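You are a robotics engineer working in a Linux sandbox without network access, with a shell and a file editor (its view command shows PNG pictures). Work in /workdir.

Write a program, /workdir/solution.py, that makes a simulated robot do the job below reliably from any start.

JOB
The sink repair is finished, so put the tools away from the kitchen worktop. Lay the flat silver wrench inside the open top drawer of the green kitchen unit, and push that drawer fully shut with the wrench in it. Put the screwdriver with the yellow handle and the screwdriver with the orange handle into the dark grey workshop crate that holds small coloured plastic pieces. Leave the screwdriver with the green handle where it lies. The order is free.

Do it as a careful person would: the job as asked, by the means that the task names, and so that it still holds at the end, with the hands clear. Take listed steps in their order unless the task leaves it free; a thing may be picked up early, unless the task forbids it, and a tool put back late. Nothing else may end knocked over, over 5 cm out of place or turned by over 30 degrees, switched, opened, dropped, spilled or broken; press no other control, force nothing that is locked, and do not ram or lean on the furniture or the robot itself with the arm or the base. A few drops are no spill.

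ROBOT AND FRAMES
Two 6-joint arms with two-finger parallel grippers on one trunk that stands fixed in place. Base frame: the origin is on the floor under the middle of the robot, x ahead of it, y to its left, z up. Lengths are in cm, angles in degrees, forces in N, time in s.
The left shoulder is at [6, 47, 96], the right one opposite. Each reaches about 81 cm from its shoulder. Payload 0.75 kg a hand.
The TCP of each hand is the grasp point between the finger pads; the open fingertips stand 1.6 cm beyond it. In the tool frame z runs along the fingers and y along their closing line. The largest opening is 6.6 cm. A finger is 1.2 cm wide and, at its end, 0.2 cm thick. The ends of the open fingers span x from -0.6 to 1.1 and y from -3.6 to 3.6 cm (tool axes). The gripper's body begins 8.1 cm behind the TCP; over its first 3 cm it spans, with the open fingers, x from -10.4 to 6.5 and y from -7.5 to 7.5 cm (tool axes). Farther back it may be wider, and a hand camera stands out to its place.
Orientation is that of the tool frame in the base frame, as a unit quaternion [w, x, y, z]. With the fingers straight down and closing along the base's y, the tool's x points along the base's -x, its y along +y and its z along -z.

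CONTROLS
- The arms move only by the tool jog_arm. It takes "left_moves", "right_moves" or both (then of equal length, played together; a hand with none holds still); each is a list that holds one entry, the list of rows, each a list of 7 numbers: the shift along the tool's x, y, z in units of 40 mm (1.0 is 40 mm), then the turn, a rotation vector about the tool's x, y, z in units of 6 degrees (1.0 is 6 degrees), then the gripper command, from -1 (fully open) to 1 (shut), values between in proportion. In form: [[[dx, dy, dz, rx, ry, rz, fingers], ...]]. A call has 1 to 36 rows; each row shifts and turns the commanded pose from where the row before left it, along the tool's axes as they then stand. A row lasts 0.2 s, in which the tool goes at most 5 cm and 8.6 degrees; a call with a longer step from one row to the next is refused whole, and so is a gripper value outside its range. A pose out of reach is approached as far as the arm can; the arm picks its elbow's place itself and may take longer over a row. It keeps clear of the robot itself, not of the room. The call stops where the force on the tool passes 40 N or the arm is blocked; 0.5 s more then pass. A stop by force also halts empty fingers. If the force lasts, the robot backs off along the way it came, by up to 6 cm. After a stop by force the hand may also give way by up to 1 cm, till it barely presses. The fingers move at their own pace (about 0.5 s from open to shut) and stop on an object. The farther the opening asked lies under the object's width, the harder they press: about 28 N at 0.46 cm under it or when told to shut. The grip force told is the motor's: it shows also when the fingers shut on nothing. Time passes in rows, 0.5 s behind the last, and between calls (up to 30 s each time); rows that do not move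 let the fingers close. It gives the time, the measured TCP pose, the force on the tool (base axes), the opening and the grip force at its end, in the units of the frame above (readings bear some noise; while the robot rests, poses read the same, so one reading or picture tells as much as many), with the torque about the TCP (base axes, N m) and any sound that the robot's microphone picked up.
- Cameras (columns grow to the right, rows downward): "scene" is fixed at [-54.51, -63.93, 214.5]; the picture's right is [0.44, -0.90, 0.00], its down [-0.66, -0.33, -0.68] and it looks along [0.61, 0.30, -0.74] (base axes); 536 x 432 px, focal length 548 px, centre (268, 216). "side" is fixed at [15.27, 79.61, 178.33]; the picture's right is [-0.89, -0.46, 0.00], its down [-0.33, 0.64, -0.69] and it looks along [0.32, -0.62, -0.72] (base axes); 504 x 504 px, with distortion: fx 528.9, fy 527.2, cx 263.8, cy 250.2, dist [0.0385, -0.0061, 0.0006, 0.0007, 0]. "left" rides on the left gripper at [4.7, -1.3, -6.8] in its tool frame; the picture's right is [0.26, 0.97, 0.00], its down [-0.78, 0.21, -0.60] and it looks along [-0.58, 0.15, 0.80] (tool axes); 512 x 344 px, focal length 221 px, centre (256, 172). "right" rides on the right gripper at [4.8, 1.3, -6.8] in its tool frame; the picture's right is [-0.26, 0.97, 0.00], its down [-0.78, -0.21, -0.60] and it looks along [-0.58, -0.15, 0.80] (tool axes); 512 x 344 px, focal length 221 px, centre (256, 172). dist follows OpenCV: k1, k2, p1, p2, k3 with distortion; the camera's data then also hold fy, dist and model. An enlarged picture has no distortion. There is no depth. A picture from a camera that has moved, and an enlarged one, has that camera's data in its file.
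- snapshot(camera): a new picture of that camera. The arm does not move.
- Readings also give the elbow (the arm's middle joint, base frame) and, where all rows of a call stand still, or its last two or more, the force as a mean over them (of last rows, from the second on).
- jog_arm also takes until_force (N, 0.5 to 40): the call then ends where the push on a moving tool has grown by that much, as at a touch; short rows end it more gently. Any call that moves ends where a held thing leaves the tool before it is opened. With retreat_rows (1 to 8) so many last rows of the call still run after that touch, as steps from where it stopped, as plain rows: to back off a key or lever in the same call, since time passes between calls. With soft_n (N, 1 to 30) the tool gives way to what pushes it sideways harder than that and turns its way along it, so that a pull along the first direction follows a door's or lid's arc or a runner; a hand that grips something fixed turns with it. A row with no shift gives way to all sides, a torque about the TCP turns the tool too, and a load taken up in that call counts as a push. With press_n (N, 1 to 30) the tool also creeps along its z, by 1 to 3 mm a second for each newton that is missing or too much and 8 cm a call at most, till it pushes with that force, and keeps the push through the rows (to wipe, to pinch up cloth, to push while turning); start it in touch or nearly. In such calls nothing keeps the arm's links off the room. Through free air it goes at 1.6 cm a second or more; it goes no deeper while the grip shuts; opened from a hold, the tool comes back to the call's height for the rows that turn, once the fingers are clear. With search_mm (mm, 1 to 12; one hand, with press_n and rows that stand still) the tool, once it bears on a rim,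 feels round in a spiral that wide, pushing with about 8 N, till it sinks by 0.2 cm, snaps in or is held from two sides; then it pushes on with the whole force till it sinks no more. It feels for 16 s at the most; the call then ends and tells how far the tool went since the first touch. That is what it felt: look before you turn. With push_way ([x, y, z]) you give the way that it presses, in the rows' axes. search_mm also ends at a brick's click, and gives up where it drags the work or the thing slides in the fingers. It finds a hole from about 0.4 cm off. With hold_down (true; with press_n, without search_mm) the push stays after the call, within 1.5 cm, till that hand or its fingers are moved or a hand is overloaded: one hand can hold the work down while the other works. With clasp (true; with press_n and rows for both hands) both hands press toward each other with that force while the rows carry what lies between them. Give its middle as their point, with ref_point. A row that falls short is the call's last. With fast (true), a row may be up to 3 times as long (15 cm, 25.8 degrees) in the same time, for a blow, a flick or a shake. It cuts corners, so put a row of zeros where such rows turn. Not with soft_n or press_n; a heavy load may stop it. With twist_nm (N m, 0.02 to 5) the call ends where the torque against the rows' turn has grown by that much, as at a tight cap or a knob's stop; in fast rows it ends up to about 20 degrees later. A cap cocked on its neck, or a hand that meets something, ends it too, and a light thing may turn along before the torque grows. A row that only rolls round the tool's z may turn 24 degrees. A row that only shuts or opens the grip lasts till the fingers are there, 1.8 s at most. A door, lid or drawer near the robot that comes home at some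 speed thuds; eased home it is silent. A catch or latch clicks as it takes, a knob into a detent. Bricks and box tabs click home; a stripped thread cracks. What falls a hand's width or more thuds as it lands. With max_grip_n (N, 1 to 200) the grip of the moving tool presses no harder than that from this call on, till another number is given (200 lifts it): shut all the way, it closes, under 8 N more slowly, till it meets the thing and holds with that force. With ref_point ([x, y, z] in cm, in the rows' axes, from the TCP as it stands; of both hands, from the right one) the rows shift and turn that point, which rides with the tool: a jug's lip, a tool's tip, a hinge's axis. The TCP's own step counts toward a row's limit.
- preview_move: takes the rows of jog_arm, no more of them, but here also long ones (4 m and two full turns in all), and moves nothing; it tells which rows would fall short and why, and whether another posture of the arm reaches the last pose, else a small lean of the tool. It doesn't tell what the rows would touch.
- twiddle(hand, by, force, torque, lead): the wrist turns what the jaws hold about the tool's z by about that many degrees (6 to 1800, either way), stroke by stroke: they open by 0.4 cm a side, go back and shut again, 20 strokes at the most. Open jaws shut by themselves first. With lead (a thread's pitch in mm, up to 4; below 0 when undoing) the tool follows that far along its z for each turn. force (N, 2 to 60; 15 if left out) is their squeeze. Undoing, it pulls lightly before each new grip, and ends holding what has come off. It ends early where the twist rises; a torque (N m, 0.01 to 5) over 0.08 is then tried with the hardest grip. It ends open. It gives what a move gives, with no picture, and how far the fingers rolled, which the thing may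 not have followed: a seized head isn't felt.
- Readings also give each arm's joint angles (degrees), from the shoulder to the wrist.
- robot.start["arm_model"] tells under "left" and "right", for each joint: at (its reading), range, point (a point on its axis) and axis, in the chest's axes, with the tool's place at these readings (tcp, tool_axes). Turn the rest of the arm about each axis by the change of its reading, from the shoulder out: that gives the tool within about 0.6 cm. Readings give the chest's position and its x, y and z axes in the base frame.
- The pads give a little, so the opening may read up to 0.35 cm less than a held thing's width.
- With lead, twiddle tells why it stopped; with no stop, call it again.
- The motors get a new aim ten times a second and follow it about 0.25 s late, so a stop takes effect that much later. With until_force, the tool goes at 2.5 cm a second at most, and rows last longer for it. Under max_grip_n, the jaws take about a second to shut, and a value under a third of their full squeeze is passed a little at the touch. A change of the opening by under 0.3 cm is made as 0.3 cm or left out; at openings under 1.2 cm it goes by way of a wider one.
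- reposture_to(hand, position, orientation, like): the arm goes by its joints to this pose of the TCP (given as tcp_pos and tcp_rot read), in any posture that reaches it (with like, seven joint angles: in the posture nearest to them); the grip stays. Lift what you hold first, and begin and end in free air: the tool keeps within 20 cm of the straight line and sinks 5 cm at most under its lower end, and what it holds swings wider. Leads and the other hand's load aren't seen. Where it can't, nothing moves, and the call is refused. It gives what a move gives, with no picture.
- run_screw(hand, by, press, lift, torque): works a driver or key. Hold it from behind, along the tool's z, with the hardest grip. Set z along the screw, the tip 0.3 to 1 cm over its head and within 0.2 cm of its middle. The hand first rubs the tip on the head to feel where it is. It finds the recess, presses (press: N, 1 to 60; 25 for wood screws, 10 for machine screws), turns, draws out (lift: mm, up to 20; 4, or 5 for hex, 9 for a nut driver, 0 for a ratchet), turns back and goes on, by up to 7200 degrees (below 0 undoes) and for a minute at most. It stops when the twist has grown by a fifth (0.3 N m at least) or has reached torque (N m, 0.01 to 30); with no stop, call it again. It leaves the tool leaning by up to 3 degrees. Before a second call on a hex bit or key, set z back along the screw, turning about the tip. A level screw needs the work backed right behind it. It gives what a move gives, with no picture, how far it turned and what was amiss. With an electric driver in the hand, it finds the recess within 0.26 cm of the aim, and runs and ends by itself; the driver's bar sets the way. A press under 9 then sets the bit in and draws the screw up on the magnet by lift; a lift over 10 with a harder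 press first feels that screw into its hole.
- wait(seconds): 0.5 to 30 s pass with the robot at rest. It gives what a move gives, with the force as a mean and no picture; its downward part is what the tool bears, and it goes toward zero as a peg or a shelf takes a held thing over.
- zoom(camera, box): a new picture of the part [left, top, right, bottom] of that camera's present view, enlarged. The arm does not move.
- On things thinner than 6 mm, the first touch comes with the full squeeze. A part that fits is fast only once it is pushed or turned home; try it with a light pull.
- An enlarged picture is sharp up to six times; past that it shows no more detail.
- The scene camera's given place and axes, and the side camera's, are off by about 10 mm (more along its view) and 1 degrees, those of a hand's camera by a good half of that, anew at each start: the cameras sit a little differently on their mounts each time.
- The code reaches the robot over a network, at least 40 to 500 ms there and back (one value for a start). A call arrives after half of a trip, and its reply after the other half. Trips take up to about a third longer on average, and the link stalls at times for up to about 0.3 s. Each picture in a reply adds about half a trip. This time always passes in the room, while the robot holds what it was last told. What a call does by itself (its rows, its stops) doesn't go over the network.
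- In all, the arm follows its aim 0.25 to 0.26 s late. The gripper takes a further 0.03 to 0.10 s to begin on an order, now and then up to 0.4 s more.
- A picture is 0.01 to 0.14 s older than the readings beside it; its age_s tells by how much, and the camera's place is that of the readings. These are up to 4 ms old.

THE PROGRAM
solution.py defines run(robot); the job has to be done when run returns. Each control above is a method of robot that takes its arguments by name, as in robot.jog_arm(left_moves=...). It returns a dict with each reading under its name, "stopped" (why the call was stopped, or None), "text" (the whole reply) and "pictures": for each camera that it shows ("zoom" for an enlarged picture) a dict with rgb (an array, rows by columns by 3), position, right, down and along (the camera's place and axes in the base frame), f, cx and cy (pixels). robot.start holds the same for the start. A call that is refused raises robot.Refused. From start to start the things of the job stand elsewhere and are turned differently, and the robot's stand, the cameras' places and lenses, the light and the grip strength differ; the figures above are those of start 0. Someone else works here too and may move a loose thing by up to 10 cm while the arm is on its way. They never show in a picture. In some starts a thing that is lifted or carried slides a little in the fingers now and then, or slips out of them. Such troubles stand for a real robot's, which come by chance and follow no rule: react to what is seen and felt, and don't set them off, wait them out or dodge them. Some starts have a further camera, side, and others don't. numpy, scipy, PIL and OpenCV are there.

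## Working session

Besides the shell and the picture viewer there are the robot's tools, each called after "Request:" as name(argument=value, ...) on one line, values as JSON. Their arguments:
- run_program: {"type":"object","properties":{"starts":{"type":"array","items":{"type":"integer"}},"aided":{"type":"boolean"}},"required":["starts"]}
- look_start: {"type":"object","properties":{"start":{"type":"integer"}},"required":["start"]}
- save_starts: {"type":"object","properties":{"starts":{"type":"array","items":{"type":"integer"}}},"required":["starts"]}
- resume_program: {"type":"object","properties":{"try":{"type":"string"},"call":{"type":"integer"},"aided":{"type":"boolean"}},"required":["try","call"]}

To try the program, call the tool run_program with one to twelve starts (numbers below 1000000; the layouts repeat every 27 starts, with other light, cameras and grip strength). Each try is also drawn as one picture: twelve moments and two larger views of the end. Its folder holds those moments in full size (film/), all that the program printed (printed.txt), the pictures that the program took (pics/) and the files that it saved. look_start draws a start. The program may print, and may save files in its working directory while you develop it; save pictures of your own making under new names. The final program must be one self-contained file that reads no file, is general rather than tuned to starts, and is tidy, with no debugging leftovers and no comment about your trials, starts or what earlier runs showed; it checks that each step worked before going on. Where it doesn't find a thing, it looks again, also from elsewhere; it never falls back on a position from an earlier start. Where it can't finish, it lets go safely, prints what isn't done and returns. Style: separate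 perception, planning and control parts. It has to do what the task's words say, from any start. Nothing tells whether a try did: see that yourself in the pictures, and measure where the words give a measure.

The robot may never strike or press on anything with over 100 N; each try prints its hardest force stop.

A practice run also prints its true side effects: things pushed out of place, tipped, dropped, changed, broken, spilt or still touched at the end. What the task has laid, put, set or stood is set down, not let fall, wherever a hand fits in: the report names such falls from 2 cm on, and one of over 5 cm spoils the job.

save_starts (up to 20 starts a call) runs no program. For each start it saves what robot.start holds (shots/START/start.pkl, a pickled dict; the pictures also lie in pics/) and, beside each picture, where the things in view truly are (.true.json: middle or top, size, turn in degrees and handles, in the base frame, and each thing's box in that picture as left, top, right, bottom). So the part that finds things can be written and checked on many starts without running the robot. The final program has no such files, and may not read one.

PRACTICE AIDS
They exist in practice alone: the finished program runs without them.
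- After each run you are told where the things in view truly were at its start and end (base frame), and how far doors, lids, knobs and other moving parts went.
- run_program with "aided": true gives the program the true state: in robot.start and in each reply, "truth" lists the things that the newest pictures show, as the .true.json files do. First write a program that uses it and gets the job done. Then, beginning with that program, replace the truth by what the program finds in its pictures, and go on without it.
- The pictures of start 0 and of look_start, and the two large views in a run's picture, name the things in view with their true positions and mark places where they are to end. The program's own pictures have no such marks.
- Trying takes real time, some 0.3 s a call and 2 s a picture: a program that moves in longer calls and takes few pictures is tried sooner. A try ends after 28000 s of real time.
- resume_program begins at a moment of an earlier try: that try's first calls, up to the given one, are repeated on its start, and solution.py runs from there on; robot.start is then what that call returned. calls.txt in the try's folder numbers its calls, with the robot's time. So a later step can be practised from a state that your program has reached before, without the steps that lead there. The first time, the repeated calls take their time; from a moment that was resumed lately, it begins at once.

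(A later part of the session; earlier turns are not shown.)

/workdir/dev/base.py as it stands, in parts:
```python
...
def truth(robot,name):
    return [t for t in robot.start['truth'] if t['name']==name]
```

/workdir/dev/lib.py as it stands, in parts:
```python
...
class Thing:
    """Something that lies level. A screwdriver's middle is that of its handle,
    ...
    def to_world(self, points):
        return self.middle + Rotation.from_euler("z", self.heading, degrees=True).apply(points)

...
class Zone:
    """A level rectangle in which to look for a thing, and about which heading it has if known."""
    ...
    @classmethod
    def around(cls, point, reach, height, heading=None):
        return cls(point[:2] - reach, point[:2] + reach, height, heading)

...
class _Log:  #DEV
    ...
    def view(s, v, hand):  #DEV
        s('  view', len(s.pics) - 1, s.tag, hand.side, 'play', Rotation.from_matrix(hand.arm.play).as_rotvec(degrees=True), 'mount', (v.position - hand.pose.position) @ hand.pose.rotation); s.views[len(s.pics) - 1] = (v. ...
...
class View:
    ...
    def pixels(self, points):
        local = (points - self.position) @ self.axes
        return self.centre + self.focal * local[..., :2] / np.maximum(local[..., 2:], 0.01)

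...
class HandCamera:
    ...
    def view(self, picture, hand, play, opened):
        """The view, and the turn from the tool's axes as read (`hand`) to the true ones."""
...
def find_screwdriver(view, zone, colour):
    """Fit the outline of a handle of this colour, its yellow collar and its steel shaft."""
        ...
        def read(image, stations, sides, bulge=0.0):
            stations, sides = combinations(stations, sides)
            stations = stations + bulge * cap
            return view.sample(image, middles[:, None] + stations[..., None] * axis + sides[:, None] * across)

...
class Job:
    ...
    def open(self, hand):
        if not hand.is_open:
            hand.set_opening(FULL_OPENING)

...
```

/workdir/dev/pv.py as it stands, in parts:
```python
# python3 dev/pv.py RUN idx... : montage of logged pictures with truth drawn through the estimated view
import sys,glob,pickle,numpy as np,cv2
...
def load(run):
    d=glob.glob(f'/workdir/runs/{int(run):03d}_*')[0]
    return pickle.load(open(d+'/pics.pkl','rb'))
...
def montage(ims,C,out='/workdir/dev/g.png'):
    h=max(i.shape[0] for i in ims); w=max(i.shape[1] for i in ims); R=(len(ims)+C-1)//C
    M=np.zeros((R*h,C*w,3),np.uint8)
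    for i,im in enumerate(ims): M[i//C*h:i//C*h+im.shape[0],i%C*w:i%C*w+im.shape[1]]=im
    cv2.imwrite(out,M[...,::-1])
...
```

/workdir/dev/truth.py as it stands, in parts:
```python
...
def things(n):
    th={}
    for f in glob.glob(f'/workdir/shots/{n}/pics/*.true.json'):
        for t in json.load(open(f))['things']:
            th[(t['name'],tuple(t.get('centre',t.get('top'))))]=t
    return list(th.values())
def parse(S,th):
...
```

Request:
run_program(starts=[1,2,4,7,21,23], aided=true)

```text
start 1: the program ran to its end; ended at 267 s after 193 calls; force stops 0; side effects: driver on the floor; wrench was dropped, not set down; driver was dropped, not set down; ten millimeter wrench was let fall 12 cm into its place; screwdriver was let fall 89 cm into its place; picture: runs/008_start1/film.png
truly, at the start (base frame, cm): ten millimeter wrench middle [62.3, -42.7, 91.3], turned -20.0 degrees; top kitchen unit drawer inside top [54.8, -77.8, 76.8], turned -90.0 degrees; top kitchen unit drawer middle [48.2, -77.8, 78.7], slid to 32.0 (shut 0.0, open 47.5); screwdriver middle [52.0, -10.3, 92.1], turned 82.0 degrees; scrap crate middle [73.4, 39.9, 97.0], turned 12.0 degrees; screwdriver middle [52.0, 10.7, 92.1], turned 82.0 degrees; failed print middle [56.2, 47.9, 92.6], turned 7.0 degrees; failed print middle [58.1, 43.5, 92.6], turned 94.0 degrees; failed print middle [60.8, 49.1, 92.6], turned 174.0 degrees; failed print middle [60.3, 37.1, 92.6], turned 172.0 degrees; failed print middle [62.7, 41.8, 92.6], turned 15.0 degrees; failed print middle [61.3, 28.0, 92.6], turned 91.0 degrees
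truly, at the end (base frame, cm): ten millimeter wrench middle [48.8, -67.8, 77.0], turned 34.0 degrees; top kitchen unit drawer inside top [54.8, -77.8, 76.8], turned -90.0 degrees; top kitchen unit drawer middle [48.2, -77.8, 78.7], slid to 32.0 (shut 0.0, open 47.5); screwdriver middle [45.9, 11.0, 1.1], turned -4.0 degrees; scrap crate middle [73.4, 39.9, 97.0], turned 12.0 degrees; screwdriver middle [66.2, 41.8, 92.6], turned -10.0 degrees; failed print middle [56.2, 47.9, 92.6], turned 7.0 degrees; failed print middle [58.1, 43.5, 92.6], turned 94.0 degrees; failed print middle [60.8, 49.1, 92.6], turned 174.0 degrees; failed print middle [60.0, 37.1, 92.6], turned 173.0 degrees; failed print middle [62.4, 41.8, 92.6], turned 14.0 degrees; failed print middle [61.3, 28.0, 92.6], turned 91.0 degrees; failed print middle [69.8, 47.8, 92.6], turned 160.0 degrees; failed print middle [69.4, 41.5, 92.6], turned -1.0 degrees; failed print middle [65.8, 30.0, 92.6], turned -29.0 degrees
truly, parts that move: top kitchen unit drawer slides from 0 (shut) to 475 (open) mm: 320 at the start, 320 to 320 on the way, 320 at the end; toaster browning dial turns from 0 (shut) to 250 (open) degrees: 100 at the start, 100 to 100 on the way, 100 at the end
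While trying to lay the wrench in the drawer: it slipped out of the fingers.
While trying to lay the wrench in the drawer: the wrench is not to be seen.
Not done: lay the wrench in the drawer.
While trying to put the yellow screwdriver into the crate: the yellow screwdriver is out of reach.
While trying to put the yellow screwdriver into the crate: the yellow screwdriver is not where it was seen.
Not done: put the yellow screwdriver into the crate.

start 2: the program ran to its end; ended at 284 s after 186 calls; force stops 0; side effects: none; picture: runs/008_start2/film.png
truly, at the start (base frame, cm): ten millimeter wrench middle [67.9, -44.5, 91.3], turned -66.0 degrees; top kitchen unit drawer inside top [59.8, -72.8, 76.8], turned -90.0 degrees; top kitchen unit drawer middle [53.2, -72.8, 78.7], slid to 32.0 (shut 0.0, open 47.5); screwdriver middle [57.0, -5.3, 92.1], turned 82.0 degrees; scrap crate middle [79.6, 44.9, 97.0], turned -176.0 degrees; screwdriver middle [57.0, 15.7, 92.1], turned 82.0 degrees; failed print middle [63.0, 47.3, 92.6], turned 156.0 degrees; failed print middle [62.9, 52.7, 92.6], turned 6.0 degrees; failed print middle [65.0, 42.8, 92.6], turned 56.0 degrees; failed print middle [67.8, 52.1, 92.6], turned 9.0 degrees
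truly, at the end (base frame, cm): ten millimeter wrench middle [68.0, -45.8, 91.3], turned -66.0 degrees; top kitchen unit drawer inside top [59.8, -72.8, 76.8], turned -90.0 degrees; top kitchen unit drawer middle [53.2, -72.8, 78.7], slid to 32.0 (shut 0.0, open 47.5); screwdriver middle [71.0, 41.7, 93.6], turned 166.0 degrees; scrap crate middle [79.6, 44.9, 97.0], turned -176.0 degrees; screwdriver middle [73.1, 48.1, 94.5], turned 41.0 degrees; failed print middle [63.0, 47.3, 92.6], turned 156.0 degrees; failed print middle [62.9, 52.7, 92.6], turned 6.0 degrees; failed print middle [65.0, 42.8, 92.6], turned 55.0 degrees; failed print middle [67.8, 52.1, 92.6], turned 9.0 degrees; failed print middle [67.3, 34.3, 92.6], turned 125.0 degrees; failed print middle [69.9, 44.8, 92.6], turned -36.0 degrees
truly, parts that move: top kitchen unit drawer slides from 0 (shut) to 475 (open) mm: 320 at the start, 320 to 320 on the way, 320 at the end; second kitchen unit drawer slides from 0 (shut) to 475 (open) mm: 0 at the start, 0 to 0 on the way, 0 at the end
While trying to lay the wrench in the drawer: the drawer is out of reach.
While trying to lay the wrench in the drawer: the drawer is out of reach.
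Not done: lay the wrench in the drawer.

start 4: the program ran to its end; ended at 293 s after 208 calls; force stops 0; side effects: none; picture: runs/008_start4/film.png
truly, at the start (base frame, cm): ten millimeter wrench middle [61.7, -53.7, 91.3], turned 160.0 degrees; top kitchen unit drawer inside top [49.8, -87.9, 76.8], turned -90.0 degrees; top kitchen unit drawer middle [43.2, -87.9, 78.7], slid to 32.0 (shut 0.0, open 47.5); screwdriver middle [47.0, -20.3, 92.1], turned 82.0 degrees; scrap crate middle [73.5, 31.8, 97.0], turned 7.0 degrees; screwdriver middle [47.0, 0.7, 92.1], turned 82.0 degrees; failed print middle [58.5, 36.4, 92.6], turned 90.0 degrees; mug middle [65.0, 56.8, 95.7], turned 90.0 degrees; failed print middle [60.2, 29.9, 92.6], turned 168.0 degrees; failed print middle [63.0, 34.4, 92.6], turned 11.0 degrees; teaspoon middle [59.5, 65.0, 91.7], turned 100.0 degrees
truly, at the end (base frame, cm): ten millimeter wrench middle [70.0, -80.7, 77.0], turned 2.0 degrees; top kitchen unit drawer middle [75.2, -87.9, 78.7], slid to -0.0 (shut 0.0, open 47.5); screwdriver middle [48.5, 0.4, 92.1], turned 86.0 degrees; scrap crate middle [73.5, 31.8, 97.0], turned 7.0 degrees; screwdriver middle [65.3, 29.0, 92.6], turned -80.0 degrees; failed print middle [60.6, 20.8, 92.6], turned 87.0 degrees; failed print middle [65.2, 22.4, 92.6], turned -33.0 degrees; failed print middle [70.6, 21.2, 92.6], turned 53.0 degrees; failed print middle [68.6, 25.9, 92.6], turned 128.0 degrees; failed print middle [60.1, 30.2, 92.6], turned 172.0 degrees; failed print middle [56.9, 41.0, 92.6], turned 3.0 degrees; failed print middle [75.0, 23.8, 92.6], turned 165.0 degrees; failed print middle [58.5, 36.5, 92.6], turned 90.0 degrees; failed print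 middle [79.6, 21.4, 92.6], turned 103.0 degrees; failed print middle [61.6, 41.8, 92.6], turned 170.0 degrees; failed print middle [63.0, 34.4, 92.6], turned 11.0 degrees
truly, parts that move: top kitchen unit drawer slides from 0 (shut) to 475 (open) mm: 320 at the start, -0 to 320.6 on the way, -0 at the end; kettle switch turns from 0 (shut) to 14 (open) degrees: 0 at the start, 0 to 0 on the way, 0 at the end; toaster browning dial turns from 0 (shut) to 250 (open) degrees: 100 at the start, 100 to 100 on the way, 100 at the end; toaster lever slides from 0 (shut) to 76 (open) mm: -0 at the start, -0 to -0 on the way, -0 at the end; second kitchen unit drawer slides from 0 (shut) to 475 (open) mm: 0 at the start, 0 to 0 on the way, 0 at the end; third kitchen unit drawer slides from 0 (shut) to 475 (open) mm: 0 at the start, 0 to 0 on the way, 0 at the end
While trying to put the yellow screwdriver into the crate: the yellow screwdriver is out of reach.
While trying to put the yellow screwdriver into the crate: it slipped out of the fingers.
Not done: put the yellow screwdriver into the crate.

start 7: the program ran to its end; ended at 270 s after 184 calls; force stops 1, the hardest at 40 N; side effects: driver on the floor; picture: runs/008_start7/film.png
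truly, at the start (base frame, cm): ten millimeter wrench middle [76.8, -33.7, 91.3], turned 75.0 degrees; top kitchen unit drawer inside top [49.8, -72.9, 76.8], turned -90.0 degrees; top kitchen unit drawer middle [43.2, -72.9, 78.7], slid to 32.0 (shut 0.0, open 47.5); screwdriver middle [47.0, -5.3, 92.1], turned 82.0 degrees; scrap crate middle [76.2, 43.5, 97.2], turned 173.0 degrees; screwdriver middle [47.0, 15.7, 92.1], turned 82.0 degrees; failed print middle [60.4, 48.8, 92.8], turned 146.0 degrees; failed print middle [61.5, 44.0, 92.8], turned 45.0 degrees; failed print middle [61.3, 54.1, 92.7], turned -5.0 degrees; failed print middle [62.1, 35.3, 92.9], turned 115.0 degrees; failed print middle [65.9, 52.6, 92.7], turned -2.0 degrees; failed print middle [68.5, 45.6, 92.8], turned -24.0 degrees
truly, at the end (base frame, cm): ten millimeter wrench middle [68.8, -69.0, 77.0], turned -3.0 degrees; top kitchen unit drawer middle [75.2, -72.9, 78.7], slid to 0.0 (shut 0.0, open 47.5); screwdriver middle [45.1, -10.6, 1.1], turned 120.0 degrees; scrap crate middle [76.2, 43.5, 97.2], turned 173.0 degrees; screwdriver middle [67.5, 43.0, 93.6], turned 145.0 degrees; dinner plate middle [66.5, -62.0, 91.9], turned 90.0 degrees; screwdriver middle [77.3, -51.0, 92.1], turned 180.0 degrees; failed print middle [61.5, 44.0, 92.8], turned 45.0 degrees; failed print middle [61.3, 54.1, 92.7], turned -5.0 degrees; failed print middle [62.1, 35.3, 92.9], turned 115.0 degrees; failed print middle [65.9, 52.6, 92.7], turned -2.0 degrees; slice of bread middle [62.6, -85.0, 91.7]; failed print middle [68.7, 46.1, 92.8], turned -24.0 degrees; failed print middle [68.0, 36.5, 92.9], turned -64.0 degrees; failed print middle [71.4, 49.9, 92.7], turned -75.0 degrees; mug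 middle [65.0, 71.8, 95.7], turned 90.0 degrees
truly, parts that move: top kitchen unit drawer slides from 0 (shut) to 475 (open) mm: 320 at the start, 0 to 320 on the way, 0 at the end; tap lever turns from 0 (shut) to 40 (open) degrees: -0 at the start, -0 to -0 on the way, -0 at the end; toaster browning dial turns from 0 (shut) to 250 (open) degrees: 100 at the start, 100 to 100 on the way, 100 at the end; toaster lever slides from 0 (shut) to 76 (open) mm: -0 at the start, -0 to -0 on the way, -0 at the end; second kitchen unit drawer slides from 0 (shut) to 475 (open) mm: 0 at the start, 0 to 0 on the way, 0 at the end
While trying to put the yellow screwdriver into the crate: the yellow screwdriver is out of reach.
While trying to put the yellow screwdriver into the crate: the yellow screwdriver is not to be seen.
Not done: put the yellow screwdriver into the crate.

start 21: the program ran to its end; ended at 463 s after 346 calls; force stops 0; side effects: none; picture: runs/008_start21/film.png
truly, at the start (base frame, cm): ten millimeter wrench middle [74.9, -36.1, 91.5], turned 176.0 degrees; top kitchen unit drawer inside top [54.8, -72.9, 76.8], turned -90.0 degrees; top kitchen unit drawer middle [48.2, -72.9, 78.7], slid to 32.0 (shut 0.0, open 47.5); screwdriver middle [52.0, -5.3, 92.1], turned 82.0 degrees; scrap crate middle [75.6, 39.5, 97.2], turned 173.0 degrees; screwdriver middle [52.0, 15.7, 92.1], turned 82.0 degrees; failed print middle [59.8, 44.9, 92.8], turned 145.0 degrees; failed print middle [60.8, 50.2, 92.7], turned -5.0 degrees; failed print middle [60.9, 40.1, 92.8], turned 44.0 degrees; failed print middle [61.5, 31.4, 92.9], turned 114.0 degrees; failed print middle [65.4, 48.7, 92.7], turned -2.0 degrees; failed print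 middle [67.9, 41.7, 92.8], turned -24.0 degrees
truly, at the end (base frame, cm): ten millimeter wrench middle [75.8, -36.3, 91.5], turned 171.0 degrees; top kitchen unit drawer inside top [54.8, -72.9, 76.8], turned -90.0 degrees; top kitchen unit drawer middle [48.2, -72.9, 78.7], slid to 32.0 (shut 0.0, open 47.5); screwdriver middle [69.0, 45.3, 95.0], turned 66.0 degrees; scrap crate middle [75.7, 40.0, 97.2], turned 173.0 degrees; screwdriver middle [20.0, -1.9, 5.7], turned 24.0 degrees; failed print middle [59.9, 45.3, 92.8], turned 146.0 degrees; failed print middle [60.8, 50.6, 92.7], turned -5.0 degrees; failed print middle [61.0, 40.5, 92.8], turned 45.0 degrees; failed print middle [61.6, 31.8, 92.9], turned 115.0 degrees; failed print middle [65.4, 49.1, 92.7], turned -2.0 degrees; failed print middle [68.0, 42.1, 92.8], turned -24.0 degrees; failed print middle [68.2, 37.3, 92.8], turned 161.0 degrees
truly, parts that move: top kitchen unit drawer slides from 0 (shut) to 475 (open) mm: 320 at the start, 320 to 320 on the way, 320 at the end
While trying to lay the wrench in the drawer: the fingers missed the wrench.
While trying to lay the wrench in the drawer: the fingers missed the wrench.
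Not done: lay the wrench in the drawer.
While trying to put the orange screwdriver into the crate: it slipped out of the fingers.

start 23: the program ran to its end; ended at 211 s after 150 calls; force stops 2, the hardest at 40 N; side effects: none; picture: runs/008_start23/film.png
truly, at the start (base frame, cm): ten millimeter wrench middle [68.0, -23.9, 91.3], turned 88.0 degrees; top kitchen unit drawer inside top [54.8, -62.9, 76.8], turned -90.0 degrees; top kitchen unit drawer middle [48.2, -62.9, 78.7], slid to 32.0 (shut 0.0, open 47.5); screwdriver middle [52.0, 4.7, 92.1], turned 82.0 degrees; scrap crate middle [78.4, 49.4, 97.2], turned 178.0 degrees; screwdriver middle [52.0, 25.7, 92.1], turned 82.0 degrees; failed print middle [62.2, 53.2, 92.8], turned 151.0 degrees; failed print middle [63.7, 48.5, 92.8], turned 50.0 degrees; failed print middle [62.6, 58.6, 92.7], turned 1.0 degrees; failed print middle [65.1, 39.9, 92.9], turned 120.0 degrees
truly, at the end (base frame, cm): ten millimeter wrench middle [73.8, -58.9, 77.0], turned -2.0 degrees; top kitchen unit drawer middle [80.2, -62.9, 78.7], slid to 0.0 (shut 0.0, open 47.5); screwdriver middle [67.2, 54.7, 93.5], turned -99.0 degrees; scrap crate middle [78.1, 49.4, 97.2], turned 179.0 degrees; screwdriver middle [67.9, 49.2, 93.7], turned 70.0 degrees; failed print middle [61.9, 53.1, 92.8], turned 151.0 degrees; failed print middle [63.4, 48.4, 92.8], turned 51.0 degrees; failed print middle [62.3, 58.7, 92.7], turned -4.0 degrees; failed print middle [64.9, 39.8, 92.9], turned 121.0 degrees; failed print middle [67.0, 57.5, 92.7], turned 3.0 degrees
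truly, parts that move: top kitchen unit drawer slides from 0 (shut) to 475 (open) mm: 320 at the start, 0 to 320 on the way, 0 at the end; toaster cancel button slides from 0 (shut) to 2 (open) mm: -0 at the start, -0 to -0 on the way, -0 at the end; toaster browning dial turns from 0 (shut) to 250 (open) degrees: 100 at the start, 100 to 100 on the way, 100 at the end; toaster lever slides from 0 (shut) to 76 (open) mm: -0 at the start, -0 to -0 on the way, -0 at the end; second kitchen unit drawer slides from 0 (shut) to 475 (open) mm: 0 at the start, 0 to 0 on the way, 0 at the end; third kitchen unit drawer slides from 0 (shut) to 475 (open) mm: 0 at the start, 0 to 0 on the way, 0 at the end
```

```bash
cd /workdir && cat > dev/lg.py <<'E'
# python3 dev/lg.py RUN START [before] : non-jog lines, plus jog lines before setbacks and with sounds
import sys,glob,re
d=glob.glob(f'/workdir/runs/{int(sys.argv[1]):03d}_start{sys.argv[2]}')[0]; B=int(sys.argv[3]) if len(sys.argv)>3 else 4
L=open(d+'/log.txt').read().splitlines(); keep=set()
for i,l in enumerate(L):
    if not l.startswith(('    jog','  view')): keep.add(i)
    if 'SETBACK' in l or 'thud' in l or 'stopped' in l: keep|=set(range(max(i-B,0),i+1))
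for i in sorted(keep):
    l=L[i].replace('Thing(middle=array(','').replace('heading=','h').replace('score=','s').replace('np.float64','').replace(' screwdriver','')
    l=re.sub(r'(\d+\.\d\d)\d+',r'\1',l); l=re.sub(r'\s+',' ',l); print(i,l[:170])
E
python3 dev/lg.py 8 1; echo; python3 dev/lg.py 8 4; echo;  python3 dev/lg.py 8 7
```

```text
5 ===== lay the wrench in the drawer
10 grasp wrench [ 62.3, -42.7, 91.3]), h70.0, s1.0) pitch 15 skew 0 cost 1.03 [ 62.17 -43.05 92.7 ]
13 hover saw [ 62.3, -42.7, 91.3]), h70.0, s1.0)
22 touch [ 0.06 0.1 -0.32]
24 touch saw [ 62.3, -42.7, 91.3]), h70.0, s1.0) [0.04 0.03 1.11] [-0.96 0.01 0.26]
26  jog 30.20 r 2 [62.15, -42.85, 92.79] F [5.1, -1.6, 10.4] w 1.30 
27  jog 31.30 r 2 [61.96, -42.91, 93.89] F [-28.4, -0.5, -5.2] w 1.30 
28  jog 32.20 r 1 [62.13, -42.83, 94.61] F [-27.8, 1.1, -6.3] w 1.30 
29  jog 33.60 r 3 [62.2, -42.77, 97.21] F [-13.4, -0.7, -3.2] w 1.30 
30  jog 39.10 r 27 [58.81, -63.37, 98.0] F [8.5, -2.5, 4.2] w 0.00 ['heard: thud', 'stopped in row 22 (right hand): the held thing left the tool; the commanded pose is now t
31 SETBACK it slipped out of the fingers
32 ===== lay the wrench in the drawer
40  jog 53.10 r 5 [51.5, -7.02, 105.92] F [-14.8, -13.3, -7.1] w 6.58 
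41  view 13 locate wrench right play [ 0.22 0.07 -0.78] mount [ 4.33 1.52 -7.1 ]
42  jog 57.10 r 15 [53.31, -50.3, 110.7] F [-19.6, 2.7, -12.4] w 6.58 
43  view 14 locate wrench right play [ 0.27 -0.75 -1.15] mount [ 4.32 1.51 -7.11]
44 SETBACK the wrench is not to be seen
45 ===== put the orange into the crate
51 grasp orange [57.99, 11.66, 92.08]), h(1.39), s(0.74)) pitch 33 skew 0 cost 0.16 [57.11 11.64 92.67]
54 hover saw [58.78, 11.96, 92.08]), h(1.39), s(0.64))
66 touch [-0.04 -0.09 -0.63]
68 touch saw [58.12, 12.07, 92.08]), h(2.70), s(0.59)) [-0.25 0.19 0.18] [-0.84 0.04 0.55]
75 crate placement 1.76 [65. 37.01 93.59]
91 laid [-0.07 -0.17 1.09]
97 ===== put the yellow into the crate
107 grasp yellow [ 56.54, -10.28, 92.08]), h(0.91), s(0.69)) pitch 30 skew 0 cost 0.06 [ 56.69 -10.28 92.69]
110 hover saw [ 58.97, -10.28, 92.08]), h(0.74), s(0.70))
119 touch [ 0.04 -0.12 -0.25]
121 touch saw [ 58.49, -10.16, 92.08]), h(1.48), s(0.70)) [-0.15 0.26 0.58] [-0.83 0.01 0.56]
126 relay [56.48 1.9 93.08]
131  jog 167.30 r 3 {'press_n': 3} [56.48, 2.07, 93.09] F [10.4, 13.4, 9.9] w 2.13 
132  jog 168.70 r 3 {'press_n': 3} [56.47, 2.07, 93.09] F [-0.6, 0.9, 5.2] w 2.13 
133  jog 169.90 r 3 {'press_n': 3} [56.5, 2.1, 93.08] F [11.9, 13.8, 11.7] w 2.13 
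134 laid [ 0.02 0.2 -0.4 ]
135  jog 171.90 r 1 [56.48, 2.28, 93.43] F [7.7, 9.5, 3.0] w 3.28 ['heard: thud']
143  jog 186.40 l 8 [52.4, 35.98, 110.77] F [-20.6, 6.0, -12.3] w 6.60 
144  view 29 locate yellow left play [ 0.69 -5.02 -0.11] mount [ 4.04 -1.11 -5.96]
145  jog 188.10 l 2 [56.26, 34.39, 109.82] F [-20.2, 6.8, -10.0] w 6.60 
146  view 30 locate yellow left play [ 0.4 -5.15 -0.38] mount [ 4.03 -1.11 -5.96]
147 SETBACK the yellow is out of reach
148 ===== put the yellow into the crate
166 grasp yellow [70.77, 30.01, 92.08]), h(-1.80), s(0.43)) pitch 36 skew -8 cost 3.54 [69.22 30.31 92.88]
170 hover saw None
176 grasp yellow [73.74, 31.37, 92.08]), h(18.11), s(0.40)) pitch 39 skew -16 cost 8.18 [73.05 31.57 92.9 ]
181 hover saw None
185 grasp yellow [73.06, 31.21, 92.08]), h(20.99), s(0.44)) pitch 39 skew -16 cost 9.27 [72.78 31.6 92.94]
190 hover saw None
195 grasp yellow [72.85, 31.14, 92.08]), h(21.02), s(0.43)) pitch 36 skew -16 cost 9.10 [72.15 31.37 92.96]
200 hover saw None
205 grasp yellow [72.49, 31.81, 92.08]), h(21.71), s(0.44)) pitch 36 skew -16 cost 7.18 [71.37 31.79 92.92]
210 hover saw None
212  jog 259.40 l 2 [70.26, 31.66, 100.13] F [-12.9, 2.3, -6.4] w 6.60 
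213  jog 261.30 l 5 [60.62, 34.4, 108.0] F [-0.7, 0.5, -9.5] w 6.60 
214  jog 262.40 l 2 [56.95, 35.37, 109.71] F [24.4, -6.1, 10.7] w 6.60 
215  view 47 locate yellow left play [ 0.72 -4.46 -0.02] mount [ 4.06 -1.1 -5.97]
216 SETBACK the yellow is not where it was seen

5 ===== lay the wrench in the drawer
10 grasp wrench [ 61.7, -53.7, 91.3]), h70.0, s1.0) pitch 15 skew 0 cost 1.48 [ 61.57 -54.05 92.7 ]
13 hover saw [ 61.7, -53.7, 91.3]), h70.0, s1.0)
21 touch [-0.04 -0.01 -0.46]
23 touch saw [ 61.7, -53.7, 91.3]), h70.0, s1.0) [-0.2 -0.02 1.09] [-0.93 0.1 0.35]
41 laid [ 0.04 0.07 -0.31]
51 ===== shut the drawer
70 pushed 7 -0.81 1
77 ===== put the orange into the crate
83 grasp orange [51.85, -0.04, 92.08]), h(1.69), s(0.75)) pitch 36 skew -4 cost 0.72 [51.39 0.01 92.71]
86 hover saw [52.79, 0.3 , 92.08]), h(1.18), s(0.65))
99 touch [ 0.25 -0.13 0.22]
101 touch saw [54.03, 0.7 , 92.08]), h(3.67), s(0.57)) [-0.87 0.64 1.89] [-0.74 0.12 0.66]
106 crate placement 2.73 [70.7 30.61 93.76]
121 laid [ 0.25 -0.38 0.34]
128 ===== put the yellow into the crate
142 grasp yellow [ 51.79, -20.52, 92.08]), h(0.91), s(0.63)) pitch 30 skew 0 cost 0.02 [ 51.44 -20.53 92.69]
145 hover saw [ 52.22, -20.58, 92.08]), h(2.00), s(0.63))
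155 touch [ 0.13 -0.09 -0.4 ]
157 touch saw [ 53.14, -20.49, 92.08]), h(0.42), s(0.66)) [-0.88 0.18 0.76] [-0.86 -0.01 0.5 ]
163 relay [53.11 -2.08 93.02]
171 laid [-0.04 0.07 -0.53]
177  jog 231.30 l 7 [50.16, 35.68, 112.22] F [-15.3, 5.0, -11.3] w 6.59 
178  view 28 locate yellow left play [-1.55 2.68 -2.28] mount [ 5.4 -0.92 -7.3 ]
179  jog 233.70 l 6 [59.13, 23.93, 108.17] F [-18.6, 8.5, -7.5] w 6.59 
180  view 29 locate yellow left play [-1.57 2.3 -2.12] mount [ 5.41 -0.9 -7.3 ]
181 SETBACK the yellow is out of reach
182 ===== put the yellow into the crate
203 grasp yellow [52.52, -1.63, 92.08]), h(-13.42), s(0.73)) pitch 39 skew 8 cost 2.59 [51.49 -1.53 92.75]
206 hover saw [54.39, -1.92, 92.08]), h(-12.14), s(0.73))
215 touch [ 0.06 0.07 -0.11]
217 touch saw [54.77, -1.93, 92.08]), h(-10.48), s(0.56)) [-0.65 -0.12 1.34] [-0.72 -0.12 0.68]
219  jog 277.60 r 2 [53.44, -1.89, 92.85] F [-13.0, -18.4, 1.0] w 2.15 
220  jog 278.60 r 2 [53.28, -2.01, 93.23] F [-15.5, -19.6, -5.9] w 2.15 
221  jog 279.60 r 2 [53.46, -1.81, 94.84] F [-12.0, -15.5, 1.2] w 1.00 
222 relay [52.41 -0.04 92.87]
223  jog 284.60 r 4 [53.48, -1.8, 94.88] F [13.4, 18.7, 5.1] w 0.00 ['stopped in row 1 (right hand): the held thing left the tool; the commanded pose is now the measured one'
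224 SETBACK it slipped out of the fingers

5 ===== lay the wrench in the drawer
11 grasp wrench [ 76.8, -33.7, 91.3]), h-15.0, s1.0) pitch 42 skew 5 cost 6.34 [ 74.69 -33.24 92.59]
14 hover saw [ 76.8, -33.7, 91.3]), h-15.0, s1.0)
27 touch [ 0.04 0.08 -0.04]
29 touch saw [ 76.8, -33.7, 91.3]), h-15.0, s1.0) [-0.7 -0.19 2.37] [-0.73 -0.09 0.68]
46 laid [-0.11 0.1 0.23]
56 ===== shut the drawer
73 pushed 7 -0.60 1
80 ===== put the orange into the crate
86 grasp orange [52.23, 15.6 , 92.08]), h(1.75), s(0.69)) pitch 30 skew 0 cost 0.00 [51.89 15.59 92.69]
89 hover saw [53.29, 15.43, 92.08]), h(2.79), s(0.65))
97 touch [ 0.38 -0.18 0.12]
99 touch saw [54.59, 15.4 , 92.08]), h(-0.83), s(0.62)) [-0.75 0.13 1.26] [-0.87 -0.05 0.49]
106 crate placement 1.21 [72.13 38.06 93.61]
120 laid [0.35 0.07 0.17]
121  jog 162.30 l 1 [72.55, 38.21, 93.93] F [29.3, -1.9, 9.9] w 3.29 
122  jog 163.30 l 2 [72.54, 38.21, 93.93] F [27.8, -2.9, 10.0] w 3.31 
123  jog 164.70 l 3 [72.29, 38.24, 96.97] F [-21.3, 2.0, -3.7] w 3.34 
124  jog 166.00 l 7 [71.41, 38.36, 98.44] F [-31.4, 2.0, -7.1] w 3.34 ['stopped in row 4 (left hand): the force on the tool passed its limit at 40 N (the readings are from af
127 ===== put the yellow into the crate
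138 grasp yellow [52.26, -4.99, 92.08]), h(1.99), s(0.69)) pitch 33 skew 0 cost 0.16 [51.38 -5.02 92.67]
141 hover saw [52.98, -4.99, 92.08]), h(2.13), s(0.75))
149 touch [ 0.23 0.18 -0.06]
151 touch saw [53.57, -4.8 , 92.08]), h(0.95), s(0.63)) [-0.28 0. 0.87] [-0.8 -0.02 0.59]
156 relay [53.07 -0.15 93.05]
162  jog 215.90 r 3 {'press_n': 3} [52.98, 0.1, 93.2] F [0.2, 1.0, 5.2] w 2.14 
163  jog 217.10 r 3 {'press_n': 3} [52.98, 0.1, 93.2] F [2.8, 4.9, 7.5] w 2.14 
164 laid [-0.09 0.25 -0.25]
165  jog 218.60 r 1 [52.96, 0.29, 93.46] F [3.5, 4.5, 1.4] w 3.29 
166  jog 219.70 r 2 [52.96, 0.29, 93.46] F [1.8, 4.1, 1.5] w 3.31 ['heard: thud, thud']
172  jog 231.70 l 6 [48.98, 20.55, 110.44] F [-18.4, 12.4, -10.6] w 6.60 
173  view 27 locate yellow left play [ 2.56 0.23 -0.79] mount [ 5.28 -1.04 -6.73]
174  jog 235.10 l 11 [62.61, 50.17, 108.34] F [-22.2, -1.4, -8.8] w 6.60 
175  view 28 locate yellow left play [-0.61 0.34 -7.47] mount [ 5.29 -1.06 -6.72]
176 SETBACK the yellow is out of reach
177 ===== put the yellow into the crate
194  jog 260.70 r 5 [47.44, -7.38, 106.42] F [-14.8, -15.1, -7.9] w 6.60 
195  view 36 locate yellow right play [-2.65 -1.35 -1.1 ] mount [ 4.17 1.24 -7.08]
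196  jog 265.00 r 15 [50.06, -50.54, 111.7] F [-17.7, 2.2, -12.7] w 6.60 
197  view 37 locate yellow right play [-3. -0.86 -2.68] mount [ 4.16 1.25 -7.09]
198 SETBACK the yellow is not to be seen
```

```bash
cd /workdir && python3 dev/lg.py 8 21 7 | grep -v "touch\|hover"; echo; python3 dev/lg.py 8 2 | grep -v "^[0-9]*  jog"| head -12; echo;  python3 dev/lg.py 8 23 | grep "stopped\|push\|laid"; sed -n 31p runs/008_start1/log.txt; sed -n 224p runs/008_start4/log.txt; grep -n "" runs/008_start4/log.txt | sed -n 162,168p | cut -c1-100
```

```text
5 ===== lay the wrench in the drawer
10 grasp wrench [ 74.9, -36.1, 91.5]), h86.0, s1.0) pitch 42 skew -35 cost 26.50 [ 74.14 -37.85 92.63]
36 grasp wrench [ 75. , -36.1, 91.5]), h85.0, s1.0) pitch 42 skew -30 cost 24.49 [ 74.2 -37.9 92.67]
61 grasp wrench [ 75.1, -36.1, 91.5]), h83.0, s1.0) pitch 42 skew -30 cost 23.48 [ 74.36 -36.87 92.67]
86 grasp wrench [ 75.2, -36.2, 91.5]), h83.0, s1.0) pitch 42 skew -30 cost 23.74 [ 74.46 -36.97 92.67]
107  jog 119.10 r 5 [74.02, -37.24, 95.66] F [-17.7, 0.2, -7.8] w 4.05 
108  jog 120.30 r 2 [74.3, -37.25, 96.56] F [-7.4, -0.5, -6.2] w 4.05 
109  jog 121.40 r 1 [74.37, -37.31, 96.23] F [35.3, 0.6, 2.9] w 6.60 
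110  jog 123.70 r 7 [59.5, -38.6, 108.7] F [11.6, 1.3, 0.9] w 6.60 
111  view 18 locate wrench right play [-2.17 0.31 -0.84] mount [ 3.76 1.49 -6.76]
112  jog 125.40 r 1 [59.45, -38.57, 108.74] F [6.4, 0.9, -2.6] w 0.00 
113  jog 126.50 r 2 [59.43, -38.57, 108.77] F [6.0, 0.5, -2.0] w 0.00 
114 SETBACK the fingers missed the wrench
115 ===== lay the wrench in the drawer
121 grasp wrench [ 75.5, -36.2, 91.5]), h82.0, s1.0) pitch 42 skew -30 cost 24.47 [ 74.61 -37.95 92.67]
143 grasp wrench [ 75.6, -36.2, 91.5]), h81.0, s1.0) pitch 42 skew -30 cost 23.80 [ 74.84 -36.95 92.67]
169 grasp wrench [ 75.6, -36.2, 91.5]), h81.0, s1.0) pitch 42 skew -30 cost 23.61 [ 74.84 -36.95 92.67]
194 grasp wrench [ 75.7, -36.3, 91.5]), h81.0, s1.0) pitch 42 skew -30 cost 24.47 [ 74.78 -38.04 92.67]
214  jog 233.10 r 5 [74.31, -38.22, 94.9] F [-7.8, 0.0, -7.6] w 4.01 
215  jog 234.40 r 3 [74.39, -38.23, 96.52] F [-3.6, 0.0, -8.8] w 4.01 
216  jog 235.50 r 1 [74.41, -38.24, 96.97] F [-7.5, 0.2, -8.3] w 6.60 
217  jog 237.60 r 7 [60.14, -38.82, 108.82] F [8.5, 1.1, -1.8] w 6.60 
218  view 33 locate wrench right play [-2.08 0.04 -0.5 ] mount [ 3.71 1.54 -6.76]
219  jog 239.40 r 1 [60.04, -38.86, 108.9] F [21.6, 2.5, 7.4] w 0.00 
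220  jog 240.50 r 2 [60.03, -38.85, 108.92] F [20.0, 3.3, 7.6] w 0.00 
221 SETBACK the fingers missed the wrench
222 ===== put the orange into the crate
231 grasp orange [57.68, 16.23, 92.08]), h(1.85), s(0.72)) pitch 30 skew 0 cost 0.00 [57.33 16.22 92.69]
247  jog 269.10 l 1 [57.68, 16.15, 92.83] F [-9.2, 7.8, 3.1] w 2.12 
248  jog 270.20 l 2 [57.69, 16.15, 92.83] F [-8.7, 7.3, 4.0] w 2.12 
249  jog 271.50 l 2 [57.48, 16.2, 93.55] F [-7.4, 4.3, -2.2] w 2.12 
250  jog 272.60 l 2 [57.59, 16.16, 93.71] F [-7.9, 5.6, -6.9] w 2.12 
251  jog 273.70 l 2 [57.69, 16.19, 93.91] F [6.9, -4.5, -6.4] w 2.12 
252  jog 274.70 l 1 [57.77, 16.23, 94.96] F [10.8, -8.8, -4.4] w 2.12 
253 crate placement 0.66 [69.74 35.36 93.42]
254  jog 277.80 l 8 [59.12, 19.3, 104.02] F [-4.6, 2.5, -3.5] w 0.00 ['heard: thud', 'stopped in row 6 (left hand): the held thing left the tool; the commanded pose is now th
255 SETBACK it slipped out of the fingers
256 ===== put the orange into the crate
257  jog 279.10 l 1 [59.11, 19.31, 104.04] F [-12.1, 8.1, -6.2] w 6.60 ['heard: thud']
267 grasp orange [78. , 37.02, 92.08]), h(177.87), s(0.42)) pitch 42 skew 0 cost 3.44 [75.48 37.14 92.66]
276 grasp orange [77.82, 36.78, 92.08]), h(177.67), s(0.40)) pitch 42 skew 0 cost 3.17 [75.3 36.91 92.66]
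295 crate placement 0.88 [69.77 35.74 93.97]
309 laid [ 0.48 0.34 -1.53]
316 ===== put the yellow into the crate
327 grasp yellow [56.69, -4.81, 92.08]), h(0.88), s(0.69)) pitch 39 skew 4 cost 0.98 [56.2 -4.88 92.69]
345 relay [57.49 -0.06 93.07]
353 laid [ 0.07 0.1 -0.02]
361 grasp yellow [56.93, 1.09, 92.08]), h(-9.73), s(0.75)) pitch 42 skew -4 cost 2.00 [55.95 1.33 92.66]
381 crate placement 1.70 [72.54 42.74 93.82]
392 laid [ 0.29 -0.06 1.25]

5 ===== lay the wrench in the drawer
10 grasp wrench [ 67.9, -44.5, 91.3]), h24.0, s1.0) pitch 21 skew 0 cost 0.82 [ 67.41 -44.72 92.71]
13 hover saw [ 67.9, -44.5, 91.3]), h24.0, s1.0)
22 touch [ 0.21 -0.17 -0.62]
24 touch saw [ 67.9, -44.5, 91.3]), h24.0, s1.0) [-0.13 0.22 0.93] [-0.91 -0.03 0.42]
30 SETBACK the drawer is out of reach
38 laid [ 0.19 -0.03 -0.57]
43 ===== lay the wrench in the drawer
50 grasp wrench [ 68.1, -45.1, 91.3]), h22.0, s1.0) pitch 21 skew 0 cost 0.79 [ 67.6 -45.3 92.71]
53 hover saw [ 68.1, -45.1, 91.3]), h22.0, s1.0)
60 touch [ 0.29 -0.15 -0.58]
62 touch saw [ 68.1, -45.1, 91.3]), h22.0, s1.0) [-0.02 0.26 0.92] [-0.91 0.03 0.42]

44 laid [-0.12 -0.06 0.41]
71  jog 99.70 r 3 {'press_n': 7} [59.26, -78.76, 80.02] F [3.3, -3.8, -1.0] w 0.00 ['stopped in row 3 (right hand): the force on the tool passed its limit at 40 N (the readi
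72 pushed 7 -1.21 1
114 laid [0.45 0.24 2.08]
119  jog 156.00 l 2 [73.2, 45.71, 108.54] F [-24.8, -0.1, -8.7] w 3.32 ['stopped in row 2 (left hand): the force on the tool passed its limit at 40 N (the readings are from a
156 laid [0.32 0.07 2.66]
    jog 39.10 r 27  [58.81, -63.37, 98.0] F [8.5, -2.5, 4.2] w 0.00 ['heard: thud', 'stopped in row 22 (right hand): the held thing left the tool; the commanded pose is now the measured one']
    jog 284.60 r 4  [53.48, -1.8, 94.88] F [13.4, 18.7, 5.1] w 0.00 ['stopped in row 1 (right hand): the held thing left the tool; the commanded pose is now the measured one']
162:    jog 204.10 r 2  [51.97, -20.8, 93.49] F [-0.7, -1.0, -10.9] w 2.15 
163:    jog 205.10 r 2  [52.07, -20.83, 94.68] F [0.4, 1.2, -8.8] w 2.15 
164:relay [53.11 -2.08 93.02]
165:    jog 213.20 r 19  [53.23, -2.11, 98.07] F [-16.7, -19.8, -5.7] w 2.15 
166:    jog 214.40 r 3  [53.17, -1.82, 96.0] F [1.6, 2.8, 5.4] w 2.15 
167:    jog 215.40 r 2  [53.0, -2.01, 94.4] F [3.1, 4.2, 5.2] w 2.15 
168:    jog 216.70 r 3 {'press_n': 3} [52.99, -2.04, 93.6] F [3.0, 5.2, 5.2] w 2.15 
```

```bash
cd /workdir && python3 - <<'E'
import re
p='dev/pv.py'; t=open(p).read()
t=t.replace("""    d=glob.glob(f'/workdir/runs/{int(run):03d}_*')[0]""","""    run,_,st=str(run).partition('/'); d=glob.glob(f'/workdir/runs/{int(run):03d}_start{st or "*"}')[0]""")
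open(p,'w').write(t)
E
grep "view" runs/008_start21/log.txt | cut -c1-100 | head -40
```

```text
  view 2 survey left play [ 1.53 -2.34 -6.  ] mount [ 4.55 -1.02 -7.47]
  view 3 survey right play [-1.57 -0.79 -0.09] mount [ 3.76  1.49 -6.74]
  view 4 drawer right play [-1.99  0.24 -1.85] mount [ 3.71  1.5  -6.76]
  view 6 locate wrench right play [-1.93 -0.15 -0.59] mount [ 3.78  1.48 -6.75]
  view 7 hover wrench right play [-0.95 -2.09  0.35] mount [ 3.84  1.49 -6.72]
  view 8 touch wrench right play [-1.93 -1.41 -0.88] mount [ 4.05  1.57 -6.65]
  view 9 locate wrench right play [-2.04  0.12 -0.64] mount [ 3.78  1.49 -6.75]
  view 10 hover wrench right play [-1.65 -1.88 -0.55] mount [ 3.75  1.49 -6.76]
  view 11 touch wrench right play [-3.94 -0.29 -3.09] mount [ 3.74  1.5  -6.78]
  view 12 locate wrench right play [-2.01  0.28 -0.5 ] mount [ 3.67  1.54 -6.78]
  view 13 hover wrench right play [-1.05 -1.97 -0.03] mount [ 3.74  1.5  -6.76]
  view 14 touch wrench right play [-1.25 -1.69  0.23] mount [ 3.8   1.47 -6.74]
  view 15 locate wrench right play [-2.01 -0.08 -0.5 ] mount [ 3.74  1.51 -6.76]
  view 16 hover wrench right play [-0.88 -2.11  0.22] mount [ 3.76  1.53 -6.74]
  view 17 touch wrench right play [-1.41 -1.64 -0.04] mount [ 3.81  1.59 -6.79]
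  view 18 locate wrench right play [-2.17  0.31 -0.84] mount [ 3.76  1.49 -6.76]
  view 19 drawer right play [-1.98  0.31 -1.88] mount [ 3.75  1.5  -6.76]
  view 21 locate wrench right play [-1.89 -0.15 -0.4 ] mount [ 3.78  1.5  -6.74]
  view 22 hover wrench right play [-1.44 -1.69 -0.25] mount [ 3.78  1.48 -6.75]
  view 23 touch wrench right play [-1.21 -1.6   0.38] mount [ 3.84  1.53 -6.65]
  view 24 locate wrench right play [-2.01 -0.04 -0.64] mount [ 3.73  1.52 -6.76]
  view 25 hover wrench right play [-1.45 -1.73 -0.23] mount [ 3.76  1.5  -6.75]
  view 26 touch wrench right play [-1.31 -1.49  0.12] mount [ 3.74  1.52 -6.75]
  view 27 locate wrench right play [-2.17  0.36 -0.58] mount [ 3.73  1.52 -6.76]
  view 28 hover wrench right play [-1.09 -1.92  0.18] mount [ 3.75  1.49 -6.76]
  view 29 touch wrench right play [-1.12 -1.71  0.38] mount [ 3.75  1.49 -6.74]
  view 30 locate wrench right play [-1.98 -0.24 -0.53] mount [ 3.73  1.53 -6.76]
  view 31 hover wrench right play [-0.95 -2.04  0.24] mount [ 3.74  1.5  -6.76]
  view 32 touch wrench right play [-1.49 -1.52  0.08] mount [ 3.73  1.54 -6.8 ]
  view 33 locate wrench right play [-2.08  0.04 -0.5 ] mount [ 3.71  1.54 -6.76]
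  view 34 crate left play [ 2.2  -2.01 -4.67] mount [ 4.5  -1.01 -7.5 ]
  view 36 locate orange screwdriver left play [ 2.4  -2.5  -4.84] mount [ 4.48 -1.   -7.52]
  view 37 locate orange screwdriver left play [ 2.41 -2.42 -4.72] mount [ 4.19 -0.8  -7.16]
  view 38 hover orange screwdriver left play [ 3.08  0.32 -5.76] mount [ 4.13 -0.78 -7.  ]
  view 39 touch orange screwdriver left play [ 3.57  1.42 -4.83] mount [ 4.15 -0.76 -7.06]
  view 40 crate left play [ 2.3  -2.13 -4.91] mount [ 4.16 -0.73 -7.04]
  view 42 locate orange screwdriver left play [ 2.4  -2.17 -4.85] mount [ 4.17 -0.76 -7.03]
  view 43 locate orange screwdriver left play [ 2.14 -2.47 -5.47] mount [ 4.2  -0.75 -7.02]
  view 44 hover orange screwdriver left play [ 1.71 -0.92 -6.98] mount [ 4.18 -0.76 -7.02]
  view 45 locate orange screwdriver left play [ 2.2  -2.14 -5.42] mount [ 4.17 -0.75 -7.04]
```

```bash
cd /workdir && cat > dev/t_sd2.py <<'E'
import sys,pickle,time,glob,numpy as np,cv2
sys.path.insert(0,'/workdir/dev'); import truth, lib as S, pv
np.set_printoptions(precision=2,suppress=True)
def outline(v,t,im):
    a=np.linspace(0,2*np.pi,24)
    for s0,s1,r in((-4.5,4.5,1.08),(-6.6,-4.5,.85)):
        P=np.array([[s,r*np.cos(x),r*np.sin(x)] for s in (s0,s1) for x in a]); P=t.to_world(P); P=P[(P-v.position)@v.axes[:,2]>.5]
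        if len(P)>3: cv2.polylines(im,[cv2.convexHull(np.int32(np.round(v.pixels(P))))],True,(0,0,255),1)
ims=[]
for run in sys.argv[2:]:
    P,V=pv.load(run); st=int(run.split('/')[1]); o=truth.parse(S,truth.things(st%27))
    for c in('orange','yellow'):
        done=set(); out=f'{run} {c[0]}'
        for i in V:
            k=P[i][0].split()[0]
            if c in P[i][0] and k not in done:
                v=pv.view(P,V,i); t=S.find_screwdriver(v,S.Zone.around(o[c].middle,4,91.,None if k=='locate' else 0.),c)
                if t is None: out+=f' | {k} None'; continue
                done.add(k); out+=' | %s %5.2f %5.2f %4.1f s%.2f'%(k[0],*(t.middle-o[c].middle)[:2],t.heading,t.score)
                im=v.rgb.copy(); outline(v,t,im); cv2.putText(im,f'{run}:{i}',(3,14),0,0.45,(0,255,255),1); ims.append(im)
        print(out)
pv.montage(ims[int(sys.argv[1]):][:9],3)
E
rm -f dev/g.png; python3 dev/t_sd2.py 0 8/1 8/4 8/7
```

```text
8/1 o | l  1.50  0.98  1.6 s0.74 | h  2.18  1.30  1.8 s0.64 | t  1.77  1.37  2.7 s0.60
8/1 y | l  0.13  1.74  0.7 s0.75 | h  2.47  0.00  0.8 s0.70 | t  2.00  0.12  0.6 s0.71
8/4 o | l  0.38 -0.76  1.6 s0.76 | h  1.30 -0.39  1.2 s0.65 | t  1.73 -0.08  3.4 s0.55
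8/4 y | locate None | l -2.00 -0.33 -178.3 s0.59 | h  0.71 -0.26  2.1 s0.64 | t  1.63 -0.18  0.8 s0.67
8/7 o | l  0.74 -0.08  1.8 s0.69 | h  1.82 -0.27  3.0 s0.65 | t  3.10 -0.39  1.3 s0.64
8/7 y | l  0.42 -0.11  1.3 s0.75 | h  1.44  0.28  1.9 s0.76 | t  2.11  0.48  1.1 s0.64
```

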